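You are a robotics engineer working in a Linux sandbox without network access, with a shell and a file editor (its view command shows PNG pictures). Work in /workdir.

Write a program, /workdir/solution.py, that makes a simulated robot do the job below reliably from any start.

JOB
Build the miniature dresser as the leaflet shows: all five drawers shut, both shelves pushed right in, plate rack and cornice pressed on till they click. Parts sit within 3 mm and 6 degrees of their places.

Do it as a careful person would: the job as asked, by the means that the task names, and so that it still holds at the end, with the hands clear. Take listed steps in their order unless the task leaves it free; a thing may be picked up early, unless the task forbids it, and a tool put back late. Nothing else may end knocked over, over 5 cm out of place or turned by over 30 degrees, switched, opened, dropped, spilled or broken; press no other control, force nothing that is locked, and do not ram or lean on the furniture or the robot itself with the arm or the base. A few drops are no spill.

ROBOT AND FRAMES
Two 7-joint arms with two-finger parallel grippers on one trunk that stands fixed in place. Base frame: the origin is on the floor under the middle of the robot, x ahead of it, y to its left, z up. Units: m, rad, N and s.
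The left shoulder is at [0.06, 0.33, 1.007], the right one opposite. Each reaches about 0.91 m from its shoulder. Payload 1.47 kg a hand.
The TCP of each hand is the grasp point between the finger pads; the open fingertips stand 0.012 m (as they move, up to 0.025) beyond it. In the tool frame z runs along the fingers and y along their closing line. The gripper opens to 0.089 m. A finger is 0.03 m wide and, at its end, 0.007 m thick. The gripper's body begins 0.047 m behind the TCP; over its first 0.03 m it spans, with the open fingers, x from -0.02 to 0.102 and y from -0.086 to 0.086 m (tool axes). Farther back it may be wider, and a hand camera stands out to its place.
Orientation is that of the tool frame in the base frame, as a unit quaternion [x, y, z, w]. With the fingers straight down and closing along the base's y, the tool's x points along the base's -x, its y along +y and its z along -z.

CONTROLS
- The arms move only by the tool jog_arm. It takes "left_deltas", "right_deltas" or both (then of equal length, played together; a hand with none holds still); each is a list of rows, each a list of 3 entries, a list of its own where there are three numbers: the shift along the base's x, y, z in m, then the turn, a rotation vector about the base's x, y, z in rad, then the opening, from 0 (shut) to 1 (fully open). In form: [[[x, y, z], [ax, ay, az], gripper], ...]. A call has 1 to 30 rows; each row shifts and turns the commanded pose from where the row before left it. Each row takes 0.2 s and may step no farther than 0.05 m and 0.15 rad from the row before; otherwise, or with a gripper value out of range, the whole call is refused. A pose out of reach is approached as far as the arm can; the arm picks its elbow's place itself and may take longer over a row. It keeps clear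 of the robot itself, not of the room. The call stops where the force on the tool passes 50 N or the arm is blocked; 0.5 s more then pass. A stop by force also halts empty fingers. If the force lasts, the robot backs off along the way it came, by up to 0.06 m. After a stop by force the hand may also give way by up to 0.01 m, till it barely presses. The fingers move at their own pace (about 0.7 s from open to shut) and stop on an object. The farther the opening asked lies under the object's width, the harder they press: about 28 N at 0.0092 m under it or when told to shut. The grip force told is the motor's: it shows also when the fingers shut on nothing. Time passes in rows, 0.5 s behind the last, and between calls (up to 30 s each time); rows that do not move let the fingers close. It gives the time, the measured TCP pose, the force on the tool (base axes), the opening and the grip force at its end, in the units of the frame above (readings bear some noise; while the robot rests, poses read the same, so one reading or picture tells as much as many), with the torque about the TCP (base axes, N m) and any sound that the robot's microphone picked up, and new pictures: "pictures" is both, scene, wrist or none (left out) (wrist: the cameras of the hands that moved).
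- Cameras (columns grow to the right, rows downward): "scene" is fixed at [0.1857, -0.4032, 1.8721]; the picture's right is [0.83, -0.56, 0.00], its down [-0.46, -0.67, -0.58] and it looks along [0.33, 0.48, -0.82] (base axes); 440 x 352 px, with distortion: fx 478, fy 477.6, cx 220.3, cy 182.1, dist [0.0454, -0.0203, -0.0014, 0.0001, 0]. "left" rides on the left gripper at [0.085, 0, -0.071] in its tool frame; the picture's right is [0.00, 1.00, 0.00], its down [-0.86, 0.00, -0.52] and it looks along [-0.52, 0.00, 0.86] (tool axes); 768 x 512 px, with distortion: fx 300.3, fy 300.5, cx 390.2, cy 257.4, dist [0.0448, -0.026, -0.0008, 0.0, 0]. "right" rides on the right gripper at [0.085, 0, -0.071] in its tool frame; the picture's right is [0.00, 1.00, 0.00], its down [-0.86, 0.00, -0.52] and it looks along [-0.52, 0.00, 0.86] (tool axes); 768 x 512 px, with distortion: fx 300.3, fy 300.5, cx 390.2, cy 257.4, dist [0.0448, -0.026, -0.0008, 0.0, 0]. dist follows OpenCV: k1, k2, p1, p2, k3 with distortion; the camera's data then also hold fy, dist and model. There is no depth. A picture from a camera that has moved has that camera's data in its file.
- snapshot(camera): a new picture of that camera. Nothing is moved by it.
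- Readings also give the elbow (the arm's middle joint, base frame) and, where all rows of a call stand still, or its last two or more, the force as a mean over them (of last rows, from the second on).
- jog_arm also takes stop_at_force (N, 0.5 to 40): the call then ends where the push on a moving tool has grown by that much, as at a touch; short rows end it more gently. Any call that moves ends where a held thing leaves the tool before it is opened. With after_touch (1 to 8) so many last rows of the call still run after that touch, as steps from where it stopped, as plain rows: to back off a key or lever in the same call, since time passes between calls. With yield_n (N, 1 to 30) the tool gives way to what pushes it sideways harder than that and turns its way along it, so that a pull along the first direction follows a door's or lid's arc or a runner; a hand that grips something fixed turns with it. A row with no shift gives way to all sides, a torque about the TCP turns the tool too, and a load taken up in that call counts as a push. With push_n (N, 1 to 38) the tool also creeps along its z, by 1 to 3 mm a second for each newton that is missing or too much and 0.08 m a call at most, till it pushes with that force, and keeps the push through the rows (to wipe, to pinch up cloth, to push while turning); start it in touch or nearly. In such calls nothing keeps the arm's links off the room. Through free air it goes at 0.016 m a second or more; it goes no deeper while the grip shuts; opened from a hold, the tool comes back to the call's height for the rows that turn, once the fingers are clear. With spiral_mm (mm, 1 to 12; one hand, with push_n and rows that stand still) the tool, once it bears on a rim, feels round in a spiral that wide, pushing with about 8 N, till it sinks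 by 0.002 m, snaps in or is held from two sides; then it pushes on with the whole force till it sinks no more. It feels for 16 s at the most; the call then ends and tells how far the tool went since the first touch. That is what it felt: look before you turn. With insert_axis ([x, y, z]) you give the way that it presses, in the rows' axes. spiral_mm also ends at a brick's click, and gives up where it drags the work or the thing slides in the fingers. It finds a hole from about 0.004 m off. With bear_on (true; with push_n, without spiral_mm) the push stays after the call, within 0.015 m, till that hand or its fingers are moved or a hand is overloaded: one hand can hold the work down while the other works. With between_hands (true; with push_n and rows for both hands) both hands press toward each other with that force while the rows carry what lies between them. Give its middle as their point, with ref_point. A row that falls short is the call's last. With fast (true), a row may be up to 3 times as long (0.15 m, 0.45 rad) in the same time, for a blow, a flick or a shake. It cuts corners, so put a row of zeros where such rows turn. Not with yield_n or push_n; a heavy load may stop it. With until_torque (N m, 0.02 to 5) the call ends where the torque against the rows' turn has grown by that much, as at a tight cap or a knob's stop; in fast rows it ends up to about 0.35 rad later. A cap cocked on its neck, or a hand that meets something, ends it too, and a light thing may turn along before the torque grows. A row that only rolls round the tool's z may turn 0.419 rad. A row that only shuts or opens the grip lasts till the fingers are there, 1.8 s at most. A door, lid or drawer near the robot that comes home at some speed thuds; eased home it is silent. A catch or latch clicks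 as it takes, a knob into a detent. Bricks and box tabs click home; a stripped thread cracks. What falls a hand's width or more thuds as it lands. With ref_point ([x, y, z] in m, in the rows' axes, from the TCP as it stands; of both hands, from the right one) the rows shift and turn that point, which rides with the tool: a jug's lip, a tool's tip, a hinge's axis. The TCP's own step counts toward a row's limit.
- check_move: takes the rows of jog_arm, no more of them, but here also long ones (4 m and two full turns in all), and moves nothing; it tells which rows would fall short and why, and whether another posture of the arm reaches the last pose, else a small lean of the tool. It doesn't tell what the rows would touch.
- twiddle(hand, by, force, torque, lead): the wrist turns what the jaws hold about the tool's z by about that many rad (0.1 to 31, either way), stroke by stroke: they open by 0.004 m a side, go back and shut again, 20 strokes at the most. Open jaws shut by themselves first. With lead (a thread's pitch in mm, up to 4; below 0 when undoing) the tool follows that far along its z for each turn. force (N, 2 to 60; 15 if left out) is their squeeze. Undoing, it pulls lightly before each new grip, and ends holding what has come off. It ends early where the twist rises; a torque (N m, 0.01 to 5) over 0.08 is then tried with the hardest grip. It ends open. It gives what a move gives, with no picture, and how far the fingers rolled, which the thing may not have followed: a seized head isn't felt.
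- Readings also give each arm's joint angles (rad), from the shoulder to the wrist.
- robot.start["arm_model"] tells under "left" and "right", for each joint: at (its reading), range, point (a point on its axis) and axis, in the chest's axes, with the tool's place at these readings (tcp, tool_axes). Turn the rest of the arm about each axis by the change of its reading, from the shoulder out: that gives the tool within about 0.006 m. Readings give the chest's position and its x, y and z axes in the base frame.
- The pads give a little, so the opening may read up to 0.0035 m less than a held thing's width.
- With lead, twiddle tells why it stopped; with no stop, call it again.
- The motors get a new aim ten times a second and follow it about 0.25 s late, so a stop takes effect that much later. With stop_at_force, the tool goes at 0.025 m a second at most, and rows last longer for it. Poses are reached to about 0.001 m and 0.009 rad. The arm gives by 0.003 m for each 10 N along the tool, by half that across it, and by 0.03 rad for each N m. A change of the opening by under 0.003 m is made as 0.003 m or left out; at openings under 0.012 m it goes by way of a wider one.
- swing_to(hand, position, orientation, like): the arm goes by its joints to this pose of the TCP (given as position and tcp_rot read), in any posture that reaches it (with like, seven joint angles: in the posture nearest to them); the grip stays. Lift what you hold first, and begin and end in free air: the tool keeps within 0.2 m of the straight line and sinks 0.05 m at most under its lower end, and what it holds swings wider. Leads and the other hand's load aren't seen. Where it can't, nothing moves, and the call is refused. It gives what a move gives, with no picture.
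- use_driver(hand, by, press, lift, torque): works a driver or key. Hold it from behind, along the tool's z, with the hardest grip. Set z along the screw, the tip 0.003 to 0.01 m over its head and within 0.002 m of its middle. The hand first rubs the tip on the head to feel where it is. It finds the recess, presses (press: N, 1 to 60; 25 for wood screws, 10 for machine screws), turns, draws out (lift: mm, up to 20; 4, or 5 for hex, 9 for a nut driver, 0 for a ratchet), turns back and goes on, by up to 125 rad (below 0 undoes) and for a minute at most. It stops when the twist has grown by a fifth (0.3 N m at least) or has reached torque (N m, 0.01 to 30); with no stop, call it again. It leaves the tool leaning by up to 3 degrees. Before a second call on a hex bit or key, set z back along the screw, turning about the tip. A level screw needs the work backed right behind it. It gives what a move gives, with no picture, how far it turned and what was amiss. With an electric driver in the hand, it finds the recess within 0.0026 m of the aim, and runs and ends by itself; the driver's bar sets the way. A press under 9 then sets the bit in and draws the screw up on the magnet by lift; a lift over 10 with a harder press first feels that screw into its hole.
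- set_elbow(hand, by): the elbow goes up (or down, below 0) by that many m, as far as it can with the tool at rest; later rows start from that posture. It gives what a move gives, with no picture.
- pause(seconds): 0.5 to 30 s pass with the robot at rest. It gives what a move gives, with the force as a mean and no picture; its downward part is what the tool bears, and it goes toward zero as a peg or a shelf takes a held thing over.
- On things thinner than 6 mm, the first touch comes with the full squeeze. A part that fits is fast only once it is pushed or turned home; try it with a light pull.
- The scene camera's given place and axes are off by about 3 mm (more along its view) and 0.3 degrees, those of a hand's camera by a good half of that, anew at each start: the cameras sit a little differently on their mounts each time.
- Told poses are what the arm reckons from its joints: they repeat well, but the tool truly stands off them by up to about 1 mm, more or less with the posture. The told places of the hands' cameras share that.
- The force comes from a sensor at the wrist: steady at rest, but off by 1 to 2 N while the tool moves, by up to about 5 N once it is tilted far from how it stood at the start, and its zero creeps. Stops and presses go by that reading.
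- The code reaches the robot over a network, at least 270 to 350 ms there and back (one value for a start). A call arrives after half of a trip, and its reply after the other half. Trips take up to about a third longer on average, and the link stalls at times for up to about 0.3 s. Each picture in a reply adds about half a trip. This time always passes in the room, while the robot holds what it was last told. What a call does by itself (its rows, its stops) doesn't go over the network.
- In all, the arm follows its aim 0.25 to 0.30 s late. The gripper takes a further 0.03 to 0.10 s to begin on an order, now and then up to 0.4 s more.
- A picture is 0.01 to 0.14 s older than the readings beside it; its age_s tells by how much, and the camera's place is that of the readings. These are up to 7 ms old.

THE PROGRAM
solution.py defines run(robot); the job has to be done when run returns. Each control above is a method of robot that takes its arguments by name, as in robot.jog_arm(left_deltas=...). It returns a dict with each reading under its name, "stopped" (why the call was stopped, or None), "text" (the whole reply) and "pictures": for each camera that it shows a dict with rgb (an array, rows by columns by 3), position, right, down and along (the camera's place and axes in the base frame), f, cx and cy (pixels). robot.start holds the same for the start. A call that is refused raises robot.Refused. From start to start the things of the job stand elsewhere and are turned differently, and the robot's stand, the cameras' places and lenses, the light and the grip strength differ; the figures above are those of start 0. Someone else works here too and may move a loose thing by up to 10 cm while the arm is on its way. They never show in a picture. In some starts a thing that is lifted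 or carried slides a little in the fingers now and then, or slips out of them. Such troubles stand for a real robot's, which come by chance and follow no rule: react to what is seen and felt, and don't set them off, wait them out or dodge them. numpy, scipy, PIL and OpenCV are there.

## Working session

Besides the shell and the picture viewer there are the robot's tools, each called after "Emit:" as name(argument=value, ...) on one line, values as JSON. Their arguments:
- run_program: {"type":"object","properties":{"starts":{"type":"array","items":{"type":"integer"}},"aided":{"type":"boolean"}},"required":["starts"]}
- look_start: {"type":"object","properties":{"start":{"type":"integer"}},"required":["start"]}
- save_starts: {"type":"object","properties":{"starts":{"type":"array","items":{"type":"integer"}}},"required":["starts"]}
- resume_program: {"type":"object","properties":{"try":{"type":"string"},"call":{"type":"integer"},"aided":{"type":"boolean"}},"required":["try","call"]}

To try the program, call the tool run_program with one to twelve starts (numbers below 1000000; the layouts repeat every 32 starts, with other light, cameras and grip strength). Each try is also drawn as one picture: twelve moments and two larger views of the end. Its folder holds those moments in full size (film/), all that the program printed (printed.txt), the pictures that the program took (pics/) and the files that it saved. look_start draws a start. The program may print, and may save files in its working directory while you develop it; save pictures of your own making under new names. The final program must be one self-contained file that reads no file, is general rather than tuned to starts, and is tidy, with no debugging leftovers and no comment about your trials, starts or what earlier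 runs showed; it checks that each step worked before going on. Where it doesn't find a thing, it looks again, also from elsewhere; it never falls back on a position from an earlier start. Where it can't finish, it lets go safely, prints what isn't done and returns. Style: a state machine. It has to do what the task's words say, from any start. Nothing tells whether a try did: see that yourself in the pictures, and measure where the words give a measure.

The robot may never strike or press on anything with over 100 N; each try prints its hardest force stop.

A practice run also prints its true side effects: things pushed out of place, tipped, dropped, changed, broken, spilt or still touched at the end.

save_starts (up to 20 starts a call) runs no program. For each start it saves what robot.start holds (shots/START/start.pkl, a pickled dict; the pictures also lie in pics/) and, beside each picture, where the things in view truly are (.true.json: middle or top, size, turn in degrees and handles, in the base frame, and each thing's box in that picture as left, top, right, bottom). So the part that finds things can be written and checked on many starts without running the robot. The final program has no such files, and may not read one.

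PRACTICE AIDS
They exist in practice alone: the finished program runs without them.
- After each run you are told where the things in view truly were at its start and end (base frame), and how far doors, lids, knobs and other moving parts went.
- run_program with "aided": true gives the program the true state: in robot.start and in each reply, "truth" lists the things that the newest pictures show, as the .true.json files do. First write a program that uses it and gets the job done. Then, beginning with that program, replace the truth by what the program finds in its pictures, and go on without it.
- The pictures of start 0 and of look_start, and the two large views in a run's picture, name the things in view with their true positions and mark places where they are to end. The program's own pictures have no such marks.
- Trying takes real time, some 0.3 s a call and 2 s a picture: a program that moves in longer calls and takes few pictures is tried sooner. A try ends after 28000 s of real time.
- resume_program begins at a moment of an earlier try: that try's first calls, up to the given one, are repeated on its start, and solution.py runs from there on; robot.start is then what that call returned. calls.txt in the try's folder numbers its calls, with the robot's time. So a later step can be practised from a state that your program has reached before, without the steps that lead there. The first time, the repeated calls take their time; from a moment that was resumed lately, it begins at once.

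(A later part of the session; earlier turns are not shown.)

```bash
cd /workdir; ls -la . src dev | head -100; wc -l src/*.py
```

```text
.:
total 104
drwxr-xr-x  9 agent agent  4096 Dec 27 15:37 .
drwxr-xr-x 22 root  root   4096 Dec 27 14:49 ..
drwxr-xr-x  2 agent agent  4096 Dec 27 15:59 __pycache__
drwxr-xr-x  3 agent agent  4096 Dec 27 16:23 dev
drwxr-xr-x  2 agent agent  4096 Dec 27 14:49 pics
drwxr-xr-x 21 agent agent  4096 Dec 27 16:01 runs
drwxr-xr-x 36 agent agent  4096 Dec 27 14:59 shots
-rw-r--r--  1 agent agent 67282 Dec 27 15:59 solution.py
drwxr-xr-x  2 agent agent  4096 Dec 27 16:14 src
drwxr-xr-x  3 agent agent  4096 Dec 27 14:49 start0

dev:
total 196
drwxr-xr-x 3 agent agent 4096 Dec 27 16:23 .
drwxr-xr-x 9 agent agent 4096 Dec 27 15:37 ..
-rwxr-xr-x 1 agent agent  185 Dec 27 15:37 build.sh
-rw-r--r-- 1 agent agent 1391 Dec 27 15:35 core.py
-rw-r--r-- 1 agent agent  600 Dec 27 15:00 e1.py
-rw-r--r-- 1 agent agent 1889 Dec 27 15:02 e2.py
-rw-r--r-- 1 agent agent 1902 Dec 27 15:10 e3.py
-rw-r--r-- 1 agent agent 2845 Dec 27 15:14 e4.py
-rw-r--r-- 1 agent agent 2167 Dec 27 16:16 found_1.pkl
-rw-r--r-- 1 agent agent 2167 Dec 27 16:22 found_11.pkl
-rw-r--r-- 1 agent agent 2167 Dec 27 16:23 found_13.pkl
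-rw-r--r-- 1 agent agent 2167 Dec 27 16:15 found_23.pkl
-rw-r--r-- 1 agent agent 2167 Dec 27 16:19 found_28.pkl
-rw-r--r-- 1 agent agent 2167 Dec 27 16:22 found_3.pkl
-rw-r--r-- 1 agent agent 2167 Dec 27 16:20 found_30.pkl
-rw-r--r-- 1 agent agent 2167 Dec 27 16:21 found_31.pkl
-rw-r--r-- 1 agent agent 1992 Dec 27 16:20 found_4.pkl
-rw-r--r-- 1 agent agent 2167 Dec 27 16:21 found_5.pkl
-rw-r--r-- 1 agent agent  838 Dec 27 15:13 k0.py
-rw-r--r-- 1 agent agent 2320 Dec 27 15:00 lib0.py
-rw-r--r-- 1 agent agent 1369 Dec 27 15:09 m_base.py
-rw-r--r-- 1 agent agent 1722 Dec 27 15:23 m_drw.py
-rw-r--r-- 1 agent agent 1770 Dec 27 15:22 m_fin.py
-rw-r--r-- 1 agent agent 2394 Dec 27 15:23 m_fin2.py
-rw-r--r-- 1 agent agent 2086 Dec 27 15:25 m_rack.py
-rw-r--r-- 1 agent agent 1953 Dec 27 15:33 m_room.py
-rw-r--r-- 1 agent agent 1786 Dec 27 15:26 m_shelf.py
-rw-r--r-- 1 agent agent  944 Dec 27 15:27 m_shelf2.py
-rw-r--r-- 1 agent agent 6660 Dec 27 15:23 meas.py
-rw-r--r-- 1 agent agent 1053 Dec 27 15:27 ortho.py
-rw-r--r-- 1 agent agent  955 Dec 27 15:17 r2.py
-rw-r--r-- 1 agent agent 1638 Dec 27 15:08 rect.py
-rw-r--r-- 1 agent agent  715 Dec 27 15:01 show.py
-rw-r--r-- 1 agent agent  663 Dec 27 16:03 sv.py
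-rw-r--r-- 1 agent agent  931 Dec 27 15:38 t1.py
-rw-r--r-- 1 agent agent 1125 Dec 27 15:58 t_bench.py
-rw-r--r-- 1 agent agent 1678 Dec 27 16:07 t_col.py
-rw-r--r-- 1 agent agent 1578 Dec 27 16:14 t_find.py
-rw-r--r-- 1 agent agent 1164 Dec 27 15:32 t_hand.py
-rw-r--r-- 1 agent agent 1570 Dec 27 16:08 t_twin.py
-rw-r--r-- 1 agent agent  704 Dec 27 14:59 tab.py
drwxr-xr-x 2 agent agent 4096 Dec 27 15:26 v
-rw-r--r-- 1 agent agent  927 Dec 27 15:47 vv.py
-rw-r--r-- 1 agent agent 3126 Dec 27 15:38 x1.py
-rw-r--r-- 1 agent agent 1495 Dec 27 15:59 x2.py
-rw-r--r-- 1 agent agent 4359 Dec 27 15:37 x_lib.py
-rw-r--r-- 1 agent agent  877 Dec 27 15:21 z.py

src:
total 108
drwxr-xr-x 2 agent agent  4096 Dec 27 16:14 .
drwxr-xr-x 9 agent agent  4096 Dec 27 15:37 ..
-rw-r--r-- 1 agent agent  2344 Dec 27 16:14 10_math.py
-rw-r--r-- 1 agent agent  5406 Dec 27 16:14 20_shape.py
-rw-r--r-- 1 agent agent  3714 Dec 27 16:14 25_blocks.py
-rw-r--r-- 1 agent agent 10685 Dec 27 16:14 30_fit.py
-rw-r--r-- 1 agent agent  8580 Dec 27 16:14 35_find.py
-rw-r--r-- 1 agent agent  5128 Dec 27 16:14 40_arm.py
-rw-r--r-- 1 agent agent  2103 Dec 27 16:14 45_hand.py
-rw-r--r-- 1 agent agent 11529 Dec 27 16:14 48_parts.py
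-rw-r--r-- 1 agent agent  5648 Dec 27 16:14 60_rig.py
-rw-r--r-- 1 agent agent  6448 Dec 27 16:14 65_plan.py
-rw-r--r-- 1 agent agent  8059 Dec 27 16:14 70_work.py
-rw-r--r-- 1 agent agent 11717 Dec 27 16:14 75_see.py
  106 src/10_math.py
  114 src/20_shape.py
   76 src/25_blocks.py
  210 src/30_fit.py
  143 src/35_find.py
  104 src/40_arm.py
   44 src/45_hand.py
  188 src/48_parts.py
  118 src/60_rig.py
  127 src/65_plan.py
  157 src/70_work.py
  221 src/75_see.py
 1608 total
```

```bash
cd /workdir; cat src/00*.py src/10_math.py src/20_shape.py src/25_blocks.py src/30_fit.py
```

```text
import copy
import functools
import itertools
from types import SimpleNamespace

import cv2
import numpy as np
from scipy.sparse.csgraph import dijkstra
from scipy.spatial import ConvexHull, cKDTree
from scipy.spatial.transform import Rotation

MM = 0.001
DEG = np.pi / 180
EX, EY, EZ = np.eye(3)


# ---------------------------------------------------------------- poses (4 x 4)

def unit(v):
    v = np.asarray(v, float)
    return v / np.linalg.norm(v)


def pose(p=(0, 0, 0), R=None):
    T = np.eye(4)
    T[:3, 3] = p
    if R is not None:
        T[:3, :3] = R
    return T


def shift(x=0.0, y=0.0, z=0.0):
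    return pose((x, y, z))


def turn(vector):
    return pose(R=cv2.Rodrigues(np.asarray(vector, float))[0])


def inv(T):
    return pose(-T[:3, :3].T @ T[:3, 3], T[:3, :3].T)


def apply(T, points):
    return np.asarray(points) @ T[:3, :3].T + T[:3, 3]


def rotvec(R):
    return Rotation.from_matrix(R[:3, :3]).as_rotvec()


def upright(x, y, z, yaw):
    return shift(x, y, z) @ turn(EZ * yaw)


def heading(v):
    return np.arctan2(v[1], v[0])


def level(angle):
    return np.array([np.cos(angle), np.sin(angle), 0.0])


def wrap(angle):
    return (angle + np.pi) % (2 * np.pi) - np.pi


def axes(z, y):
    """The rotation with this z axis whose y axis is nearest to the given one."""
    z = unit(z)
    y = unit(np.asarray(y, float) - z * np.dot(y, z))
    return np.column_stack([np.cross(y, z), y, z])


def moved(T, by):
    return pose(by) @ T


def turned_about(T, point, vector):
    return pose(point) @ turn(vector) @ pose(-np.asarray(point)) @ T


def gap(A, B):
    """The distance and the angle between two poses."""
    return np.linalg.norm(A[:3, 3] - B[:3, 3]), np.linalg.norm(rotvec(A[:3, :3] @ B[:3, :3].T))


def blend(A, B, s):
    R = turn(rotvec(B[:3, :3] @ A[:3, :3].T) * s)[:3, :3] @ A[:3, :3]
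    return pose(A[:3, 3] + s * (B[:3, 3] - A[:3, 3]), R)


def nudge(T, step):
    """T shifted and turned in its own axes by the six numbers of step."""
    return T @ pose(step[:3], turn(step[3:])[:3, :3])


def offset(A, B):
    """The step with which nudge takes A to B."""
    D = inv(A) @ B
    return np.concatenate([D[:3, 3], rotvec(D)])


def placed(poses, points):
    """The points at each of the poses."""
    return points @ poses[:, :3, :3].transpose(0, 2, 1) + poses[:, None, :3, 3]


# ---------------------------------------------------------------- shapes

def box(x0, x1, y0, y1, z0, z1):
    return np.array(list(itertools.product((x0, x1), (y0, y1), (z0, z1))), float)


def hull(*point_sets):
    return np.vstack(point_sets)


def mirrored(points):
    return points * (-1, 1, 1)


def facets(points):
    """The planes of a convex solid and its edges, as pairs of point numbers."""
    planes = []
    for plane in ConvexHull(points).equations:
        if not any(np.allclose(plane, other, atol=1e-7) for other in planes):
            planes.append(plane)
    planes = np.array(planes)
    on = np.abs(points @ planes[:, :3].T + planes[:, 3]) < 1e-7
    corners = np.flatnonzero(on.sum(1) >= 3)
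    return planes, [(a, b) for a, b in itertools.combinations(corners, 2)
                    if (on[a] & on[b]).sum() >= 2 and np.abs(points[a] - points[b]).max() > 1e-7]


class Shape:
    """A union of coloured convex solids (given in mm), with points along the edges that show."""

    def __init__(self, solids, spacing=2.0):
        self.solids = [points * MM for points, _ in solids]
        self.colours = [colour for _, colour in solids]
        found = [facets(points) for points in self.solids]
        self.planes = np.zeros((len(found), 10, 4))
        self.planes[..., 3] = -1
        rows = []
        for k, (planes, edges) in enumerate(found):
            self.planes[k, :len(planes)] = planes
            for a, b in edges:
                A, B = self.solids[k][a], self.solids[k][b]
                count = max(1, round(np.linalg.norm(B - A) / (spacing * MM)))
                for s in (np.arange(count) + 0.5) / count:
                    rows.append([*(A + s * (B - A)), *unit(B - A)])
        rows = np.array(rows)
        keep = self.true_edges(rows[:, :3], rows[:, 3:])
        self.points, self.dirs = rows[keep, :3], rows[keep, 3:]
        self.measure()

    def measure(self):
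        corners = np.vstack(self.solids)
        self.low, self.high = corners.min(0), corners.max(0)
        self.centre, self.half = (self.low + self.high) / 2, (self.high - self.low) / 2

    def joined(self, other, by):
        """This shape together with another one that is shifted by a vector."""
        both, planes = copy.copy(self), other.planes.copy()
        planes[..., 3] -= planes[..., :3] @ by
        both.solids, both.colours = self.solids + [solid + by for solid in other.solids], self.colours + other.colours
        both.points, both.dirs = np.vstack([self.points, other.points + by]), np.vstack([self.dirs, other.dirs])
        both.planes = np.vstack([self.planes, planes])
        both.measure()
        return both

    def corners(self, margin=0.0):
        return box(*np.column_stack([self.low - margin, self.high + margin]).ravel())

    def depth_inside(self, points):
        """How deep each point lies in each solid; below zero outside."""
        return -(points @ self.planes[..., :3].reshape(-1, 3).T + self.planes[..., 3].ravel()).reshape(
            len(points), *self.planes.shape[:2]).max(2)

    def true_edges(self, points, dirs):
        """Keeps outer corners and changes of colour; drops seams and buried edges."""
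        u = np.cross(dirs, unit((0.31, 0.57, 0.76)))
        u /= np.linalg.norm(u, axis=1, keepdims=True)
        v = np.cross(dirs, u)
        numbers = np.unique(self.colours, return_inverse=True)[1] + 1
        ring = np.zeros((len(points), 36), int)
        for i, a in enumerate(np.arange(36) * 10 * DEG):
            inside = self.depth_inside(points + 0.05 * MM * (np.cos(a) * u + np.sin(a) * v)) > -1e-9
            ring[:, i] = np.where(inside.any(1), numbers[inside.argmax(1)], 0)
        empty = ring == 0
        rim = np.where(~empty & (np.roll(empty, 1, 1) | np.roll(empty, -1, 1)), ring, 0)
        two_colours = rim.max(1) != np.where(rim > 0, rim, 99).min(1)
        keep = (empty.sum(1) > 19) | (two_colours & (empty.sum(1) > 4))
        for i, j in sorted(cKDTree(points).query_pairs(0.9 * MM)):
            same_line = np.linalg.norm(np.cross(points[i] - points[j], dirs[i])) < 1e-6
            if keep[i] and same_line and abs(dirs[i] @ dirs[j]) > 0.999:
                keep[j] = False
        return keep

    def spans(self, origins, rays, shrink=0.0):
        """Where rays enter and leave each solid, in units of their length."""
        normals = self.planes[..., :3].reshape(-1, 3).T
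        shape = (len(rays), *self.planes.shape[:2])
        speed = (rays @ normals).reshape(shape)
        height = (np.atleast_2d(origins) @ normals + self.planes[..., 3].ravel() + shrink).reshape(-1, *shape[1:])
        speed = np.where(np.abs(speed) < 1e-12, 1e-12, speed)
        t = -height / speed
        return np.where(speed < 0, t, -np.inf).max(2), np.where(speed > 0, t, np.inf).min(2)

    def hides(self, eye, points, shrink=0.04 * MM):
        """Which points this shape hides from the eye, all in the shape's own frame."""
        enter, leave = self.spans(eye, points - eye, shrink)
        return ((enter < leave) & (enter < 1) & (leave > 0)).any(1)

    def first_hit(self, eye, rays):
        """The number of the solid that each ray meets first (-1 for none), and how far along."""
        enter, leave = self.spans(eye, rays)
        enter = np.where((enter < leave) & (enter > 0), enter, np.inf)
        return np.where(np.isfinite(enter.min(1)), enter.argmin(1), -1), enter.min(1)


class Blocks:
    """Boxes with rounded edges, for telling what would be touched and what is hidden."""

    def __init__(self, rows=()):
        """Each row holds a pose, the three half sizes and the rounding."""
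        self.rows = list(rows)
        self.poses = np.reshape([row[0] for row in self.rows], (-1, 4, 4))
        self.halves = np.reshape([row[1] for row in self.rows], (-1, 3))
        self.rounds = np.array([row[2] for row in self.rows], float)

    @staticmethod
    def of(*limits):
        """From the limits x0, x1, y0, y1, z0, z1 of each box, in mm."""
        pairs = np.reshape(limits, (-1, 3, 2)) * MM
        return Blocks((pose(pair.mean(1)), np.ptp(pair, axis=1) / 2, 0.0) for pair in pairs)

    @staticmethod
    def rod(a, b, radius):
        frame = pose((a + b) / 2, axes(b - a, (0.31, 0.57, 0.76)))
        return Blocks([(frame, (0, 0, np.linalg.norm(b - a) / 2), radius)])

    def __add__(self, other):
        return Blocks(self.rows + other.rows)

    def at(self, T, grown=0.0):
        return Blocks((T @ frame, half, rounding + grown) for frame, half, rounding in self.rows)

    def local(self, points, which=slice(None)):
        poses = self.poses[which]
        turned = points.astype(np.float32) @ poses[:, :3, :3].transpose(1, 2, 0).reshape(3, -1).astype(np.float32)
        origins = np.einsum("bi,bij->jb", poses[:, :3, 3], poses[:, :3, :3]).astype(np.float32)
        return turned.reshape(len(points), 3, len(poses)) - origins

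    def distance(self, points, which=slice(None)):
        """From each point to each box; below zero inside."""
        out = np.abs(self.local(points, which)) - self.halves[which].T.astype(np.float32)
        deepest = np.minimum(np.maximum(np.maximum(out[:, 0], out[:, 1]), out[:, 2]), 0)
        out = np.maximum(out, 0) ** 2
        return np.sqrt(out[:, 0] + out[:, 1] + out[:, 2]) + deepest - self.rounds[which]

    def clearance(self, centres, radii, enough=0.05):
        """For each row of balls, the least gap to any box."""
        gaps = np.full(len(centres), enough)
        for start in range(0, len(centres) if self.rows else 0, 24):
            some = centres[start:start + 24]
            middle = some.mean(1)
            extent = (np.linalg.norm(some - middle[:, None], axis=2) + radii).max(1)
            near = (self.distance(middle) < extent[:, None] + enough).any(0)
            if near.any():
                found = self.distance(some.reshape(-1, 3), near).min(1).reshape(some.shape[:2]) - radii
                gaps[start:start + 24] = np.minimum(enough, found.min(1))
        return gaps

    def hides(self, eye, points):
        if not self.rows:
            return np.zeros(len(points), bool)
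        start = self.local(eye[None])
        ray = self.local(points) - start
        ray[np.abs(ray) < 1e-9] = 1e-9
        size = (self.halves.T + self.rounds).astype(np.float32)
        one, two = (-size - start) / ray, (size - start) / ray
        enter, leave = np.minimum(one, two).max(1), np.maximum(one, two).min(1)
        return ((enter < leave) & (enter < 1) & (enter > 0)).any(1)

    def balls(self, least=3 * MM, most=22 * MM):
        """Centres and radii of balls that fill the boxes."""
        centres, radii = [], []
        for frame, half, rounding in self.rows:
            radius = np.clip(min(half), least, most)
            lines = [np.linspace(-1, 1, int(np.ceil(1.3 * (h - radius) / radius)) + 1) * (h - radius) if h > radius
                     else [0.0] for h in half]
            centres.extend(apply(frame, list(itertools.product(*lines))))
            radii.extend([1.1 * radius + rounding] * (len(centres) - len(radii)))
        return np.array(centres), np.array(radii)


# ---------------------------------------------------------------- fitting shapes to pictures

class View:
    """A picture with its camera, and with the hands as they stood when it was taken."""

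    def __init__(self, picture, camera, tools=None, screens=Blocks()):
        self.image = cv2.GaussianBlur(np.asarray(picture["rgb"], np.float32), (0, 0), 0.6)
        self.focus = np.array([picture["f"], picture.get("fy", picture["f"])])
        self.centre = np.array([picture["cx"], picture["cy"]])
        self.dist = picture.get("dist", np.zeros(5))
        self.camera, self.tools, self.screens, self.table = camera, tools, screens, None
        steps = np.linalg.norm(self.image[::4, 1:] - self.image[::4, :-1], axis=2)
        self.grain = max(1.0, float(np.median(steps)))

    def pixels(self, q):
        """Where points in the camera's frame fall in the picture."""
        depth = np.maximum(q[..., 2], 1e-6)
        x, y = q[..., 0] / depth, q[..., 1] / depth
        k1, k2, p1, p2, k3 = self.dist
        r2 = x * x + y * y
        near = np.minimum(r2, 2.2)
        swell = 1 + near * (k1 + near * (k2 + near * k3))
        return np.stack([x * swell + 2 * p1 * x * y + p2 * (near + 2 * x * x),
                         y * swell + p1 * (near + 2 * y * y) + 2 * p2 * x * y], -1) * self.focus + self.centre

    def inside(self, q, border=4):
        uv = self.pixels(q)
        size = np.array(self.image.shape[1::-1])
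        return ((q[..., 2] > 0.02) & (np.hypot(q[..., 0], q[..., 1]) < 1.4 * q[..., 2])
                & (uv > border).all(-1) & (uv < size - 1 - border).all(-1))

    def shows(self, points, things=()):
        """Which points of the room are in the picture, and hidden by no hand and no given thing."""
        seen = self.inside(apply(inv(self.camera), points))
        for thing in things:
            if seen.any():
                back = inv(thing.pose_in(self))
                seen[seen] = ~thing.shape.hides(apply(back, self.camera[:3, 3]), apply(back, points[seen]))
        seen[seen] = ~self.screens.hides(self.camera[:3, 3], points[seen])
        return seen

    def sample(self, uv):
        uv = np.atleast_3d(uv).astype(np.float32) if uv.ndim == 3 else uv[None].astype(np.float32)
        return cv2.remap(self.image, uv[..., 0], uv[..., 1], cv2.INTER_CUBIC, borderMode=cv2.BORDER_REPLICATE)

    def colours(self, points):
        if not len(points):
            return np.zeros((0, 3))
        return np.maximum(self.sample(self.pixels(apply(inv(self.camera), points)))[0], 1)


class Thing:
    """A shape and its pose: in the room, or in the tool's frame while a hand holds it."""

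    def __init__(self, shape, T):
        self.shape, self.T, self.hand = shape, T, None

    def pose_in(self, view):
        return view.tools[self.hand] @ self.T if self.hand else self.T

    def at(self, T):
        other = copy.copy(self)
        other.T = T
        return other


class Trace:
    """The edge points of one thing that one view should show."""

    def __init__(self, thing, view, others=(), limit=700):
        self.thing, self.view = thing, view
        shape = thing.shape
        seen = view.shows(apply(thing.pose_in(view), shape.points), [thing, *others])
        self.points, self.dirs = shape.points[seen], shape.dirs[seen]
        self.place(view.camera)
        self.weight = np.clip(self.stretch / 500, 0, 1)
        a, b = cKDTree(self.uv).query_pairs(4.0, output_type="ndarray").T
        apart = np.abs(((self.uv[a] - self.uv[b]) * self.normal[a]).sum(1))
        crowded = (apart > 0.4) & (apart < 2.6) & (np.abs((self.normal[a] * self.normal[b]).sum(1)) > 0.95)
        self.weight[np.union1d(a[crowded], b[crowded])] *= 0.25
        some = slice(None, None, max(1, int(np.ceil(len(self.points) / limit))))
        self.points, self.dirs, self.weight = self.points[some], self.dirs[some], self.weight[some]
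        self.place(view.camera)

    def place(self, camera):
        """Projects the points; also how each moves across its edge as the thing or the camera moves."""
        M = inv(camera) @ self.thing.pose_in(self.view)
        q = apply(M, self.points)
        self.uv = self.view.pixels(q)
        slopes = np.stack([self.view.pixels(q + 1e-5 * e) - self.uv for e in np.eye(3)], 2) / 1e-5
        along = np.einsum("nij,nj->ni", slopes, self.dirs @ M[:3, :3].T)
        self.stretch = np.linalg.norm(along, axis=1) + 1e-9
        self.tangent = along / self.stretch[:, None]
        self.normal = self.tangent[:, ::-1] * (-1, 1)
        across = np.einsum("ni,nij->nj", self.normal, slopes)
        own = across @ M[:3, :3]
        self.by_thing = np.hstack([own, np.cross(self.points, own)])
        self.by_camera = -np.hstack([across, np.cross(q, across)])

    def edges(self, reach):
        """Looks across each edge, every half pixel: the offsets, and each step's place and strength."""
        offsets = np.arange(-reach - 1, reach + 1.1, 0.5)
        line = self.uv[:, None] + self.normal[:, None] * offsets[:, None]
        profile = sum(self.view.sample(line + self.tangent[:, None] * s) for s in (-2, -0.7, 0.7, 2)) / 4
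        slope = np.linalg.norm(profile[:, 2:] - profile[:, :-2], axis=2)
        before, here, after = slope[:, :-2], slope[:, 1:-1], slope[:, 2:]
        strength = np.where((here > before) & (here >= after), here ** 2 / (here ** 2 + (1.8 * self.view.grain) ** 2), 0)
        strength *= here > 0.35 * cv2.dilate(slope, np.ones((1, 11)))[:, 1:-1]
        fine = 0.25 * (before - after) / np.minimum(before - 2 * here + after, -1e-6)
        return offsets[2:-2], offsets[2:-2] + np.clip(fine, -0.25, 0.25), strength

    def match(self, reach):
        """For each point the offset of the likeliest edge, and its strength."""
        _, places, strength = self.edges(reach)
        best = (strength * np.exp(-0.5 * (places / (0.6 * reach)) ** 2)).argmax(1)
        rows = np.arange(len(best))
        return places[rows, best], strength[rows, best]


def traces_of(thing, views, others=(), limit=700):
    traces = [Trace(thing, view, [o for o in others if o is not thing], limit) for view in views]
    return [trace for trace in traces if len(trace.points) >= 6]


def support(thing, views, others=(), slack=0.9):
    """The share of a thing's edges that the pictures show where they should be."""
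    total = found = 0.0
    for trace in traces_of(thing, views, others, 400):
        places, strength = trace.match(2)
        found += (trace.weight * strength * np.exp(-0.5 * (places / slack) ** 2)).sum()
        total += trace.weight.sum()
    return found / (total + 4)


def search(thing, views, spread, others=(), count=1200):
    """Moves a thing, within the six spreads (own axes), to where most of its edges show."""
    traces = traces_of(thing, views, others, max(120, 500 // len(views)))
    if not traces:
        return
    rates = np.vstack([trace.by_thing for trace in traces]) * spread
    weight = np.concatenate([trace.weight for trace in traces])
    scale = max(1.0, np.sqrt((rates ** 2).sum(1).mean()))
    reach = int(min(45, np.percentile(np.abs(rates).sum(1), 90) + 3))
    peaks = np.vstack([trace.edges(reach)[2] for trace in traces]).astype(np.float32)
    random = np.random.default_rng(0)
    steps = random.uniform(-1, 1, (count, 6))
    steps[0] = 0
    for blur in (0.16 * scale, 0.09 * scale, 0.04 * scale, 0.0):
        blur = max(blur, 0.8)
        table = peaks.copy()
        for k in range(1, min(int(5 * blur) + 1, peaks.shape[1])):
            fade = np.float32(np.exp(-0.5 * (k / 2 / blur) ** 2))
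            table[:, k:] = np.maximum(table[:, k:], fade * peaks[:, :-k])
            table[:, :-k] = np.maximum(table[:, :-k], fade * peaks[:, k:])
        table = (table - table.mean(1, keepdims=True)) * weight[:, None]
        cells = np.clip(np.rint(2 * (steps @ rates.T + reach)).astype(int), 0, table.shape[1] - 1)
        scores = table[np.arange(len(table)), cells].sum(1)
        best = steps[np.argsort(-scores)[:count // 30]]
        steps = np.clip(np.vstack([best, np.repeat(best, 20, 0) + random.normal(0, blur / scale, (20 * len(best), 6))]), -1.2, 1.2)
    thing.T = nudge(thing.T, best[0] * spread)


def refine(things, views, spreads, others=(), priors=None, wobble=None, reaches=(3, 2, 1.5, 1.5)):
    """Fits the things together. Each is drawn toward its prior pose as its six spreads allow.

    With wobble, each camera may be off by that much (m). Returns each thing's remaining doubt.
    """
    priors = priors or [thing.T.copy() for thing in things]
    everything = [*things, *(other for other in others if other not in things)]
    n = len(things)
    stiffness = 1 / np.concatenate([*spreads, *[np.repeat([wobble or 1e-7, 2.5 * (wobble or 1e-7)], 3)] * len(views)]) ** 2
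    slips = np.zeros((len(views), 6))
    for i, reach in enumerate(reaches):
        if i in (0, 2):
            traces = [(k, trace) for k, thing in enumerate(things) for trace in traces_of(thing, views, everything)]
        H = np.diag(stiffness)
        g = stiffness * np.concatenate([*(offset(thing.T, prior) for thing, prior in zip(things, priors)), -slips.ravel()])
        rows = []
        for k, trace in traces:
            v = views.index(trace.view)
            trace.place(nudge(trace.view.camera, slips[v]))
            places, strength = trace.match(reach)
            weight = trace.weight * strength
            J = np.zeros((len(places), len(g)))
            J[:, 6 * k:6 * k + 6], J[:, 6 * (n + v):6 * (n + v) + 6] = trace.by_thing, trace.by_camera
            rows.append((J, places, weight * min(1, 60 / (weight.sum() + 1e-9)) / 0.35 ** 2))
        step, normal = np.zeros(len(g)), H
        if rows:
            J, places, weight = (np.concatenate(part) for part in zip(*rows))
            for _ in range(4):
                robust = weight / (1 + ((places - J @ step) / (reach / 3)) ** 2)
                normal = H + J.T @ (J * robust[:, None])
                step = np.linalg.solve(normal, g + J.T @ (robust * places))
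        for k, thing in enumerate(things):
            thing.T = nudge(thing.T, step[6 * k:6 * k + 6])
        slips += step[6 * n:].reshape(-1, 6)
    return np.sqrt(np.diag(np.linalg.inv(normal)))[:6 * n].reshape(n, 6)


def spread(mm, degrees):
    """Six spreads from shifts in mm and turns in degrees, each one number or three."""
    return np.concatenate([np.ones(3) * mm * MM, np.ones(3) * degrees * DEG]) + 1e-7


def lying(thing, mm, degrees):
    """A thing's six spreads, from shifts and turns that are given in the room's axes."""
    shares = np.abs(thing.T[:3, :3].T)
    return spread(shares @ np.broadcast_to(mm, 3), shares @ np.broadcast_to(degrees, 3))cat: 'src/00*.py': No such file or directory
```

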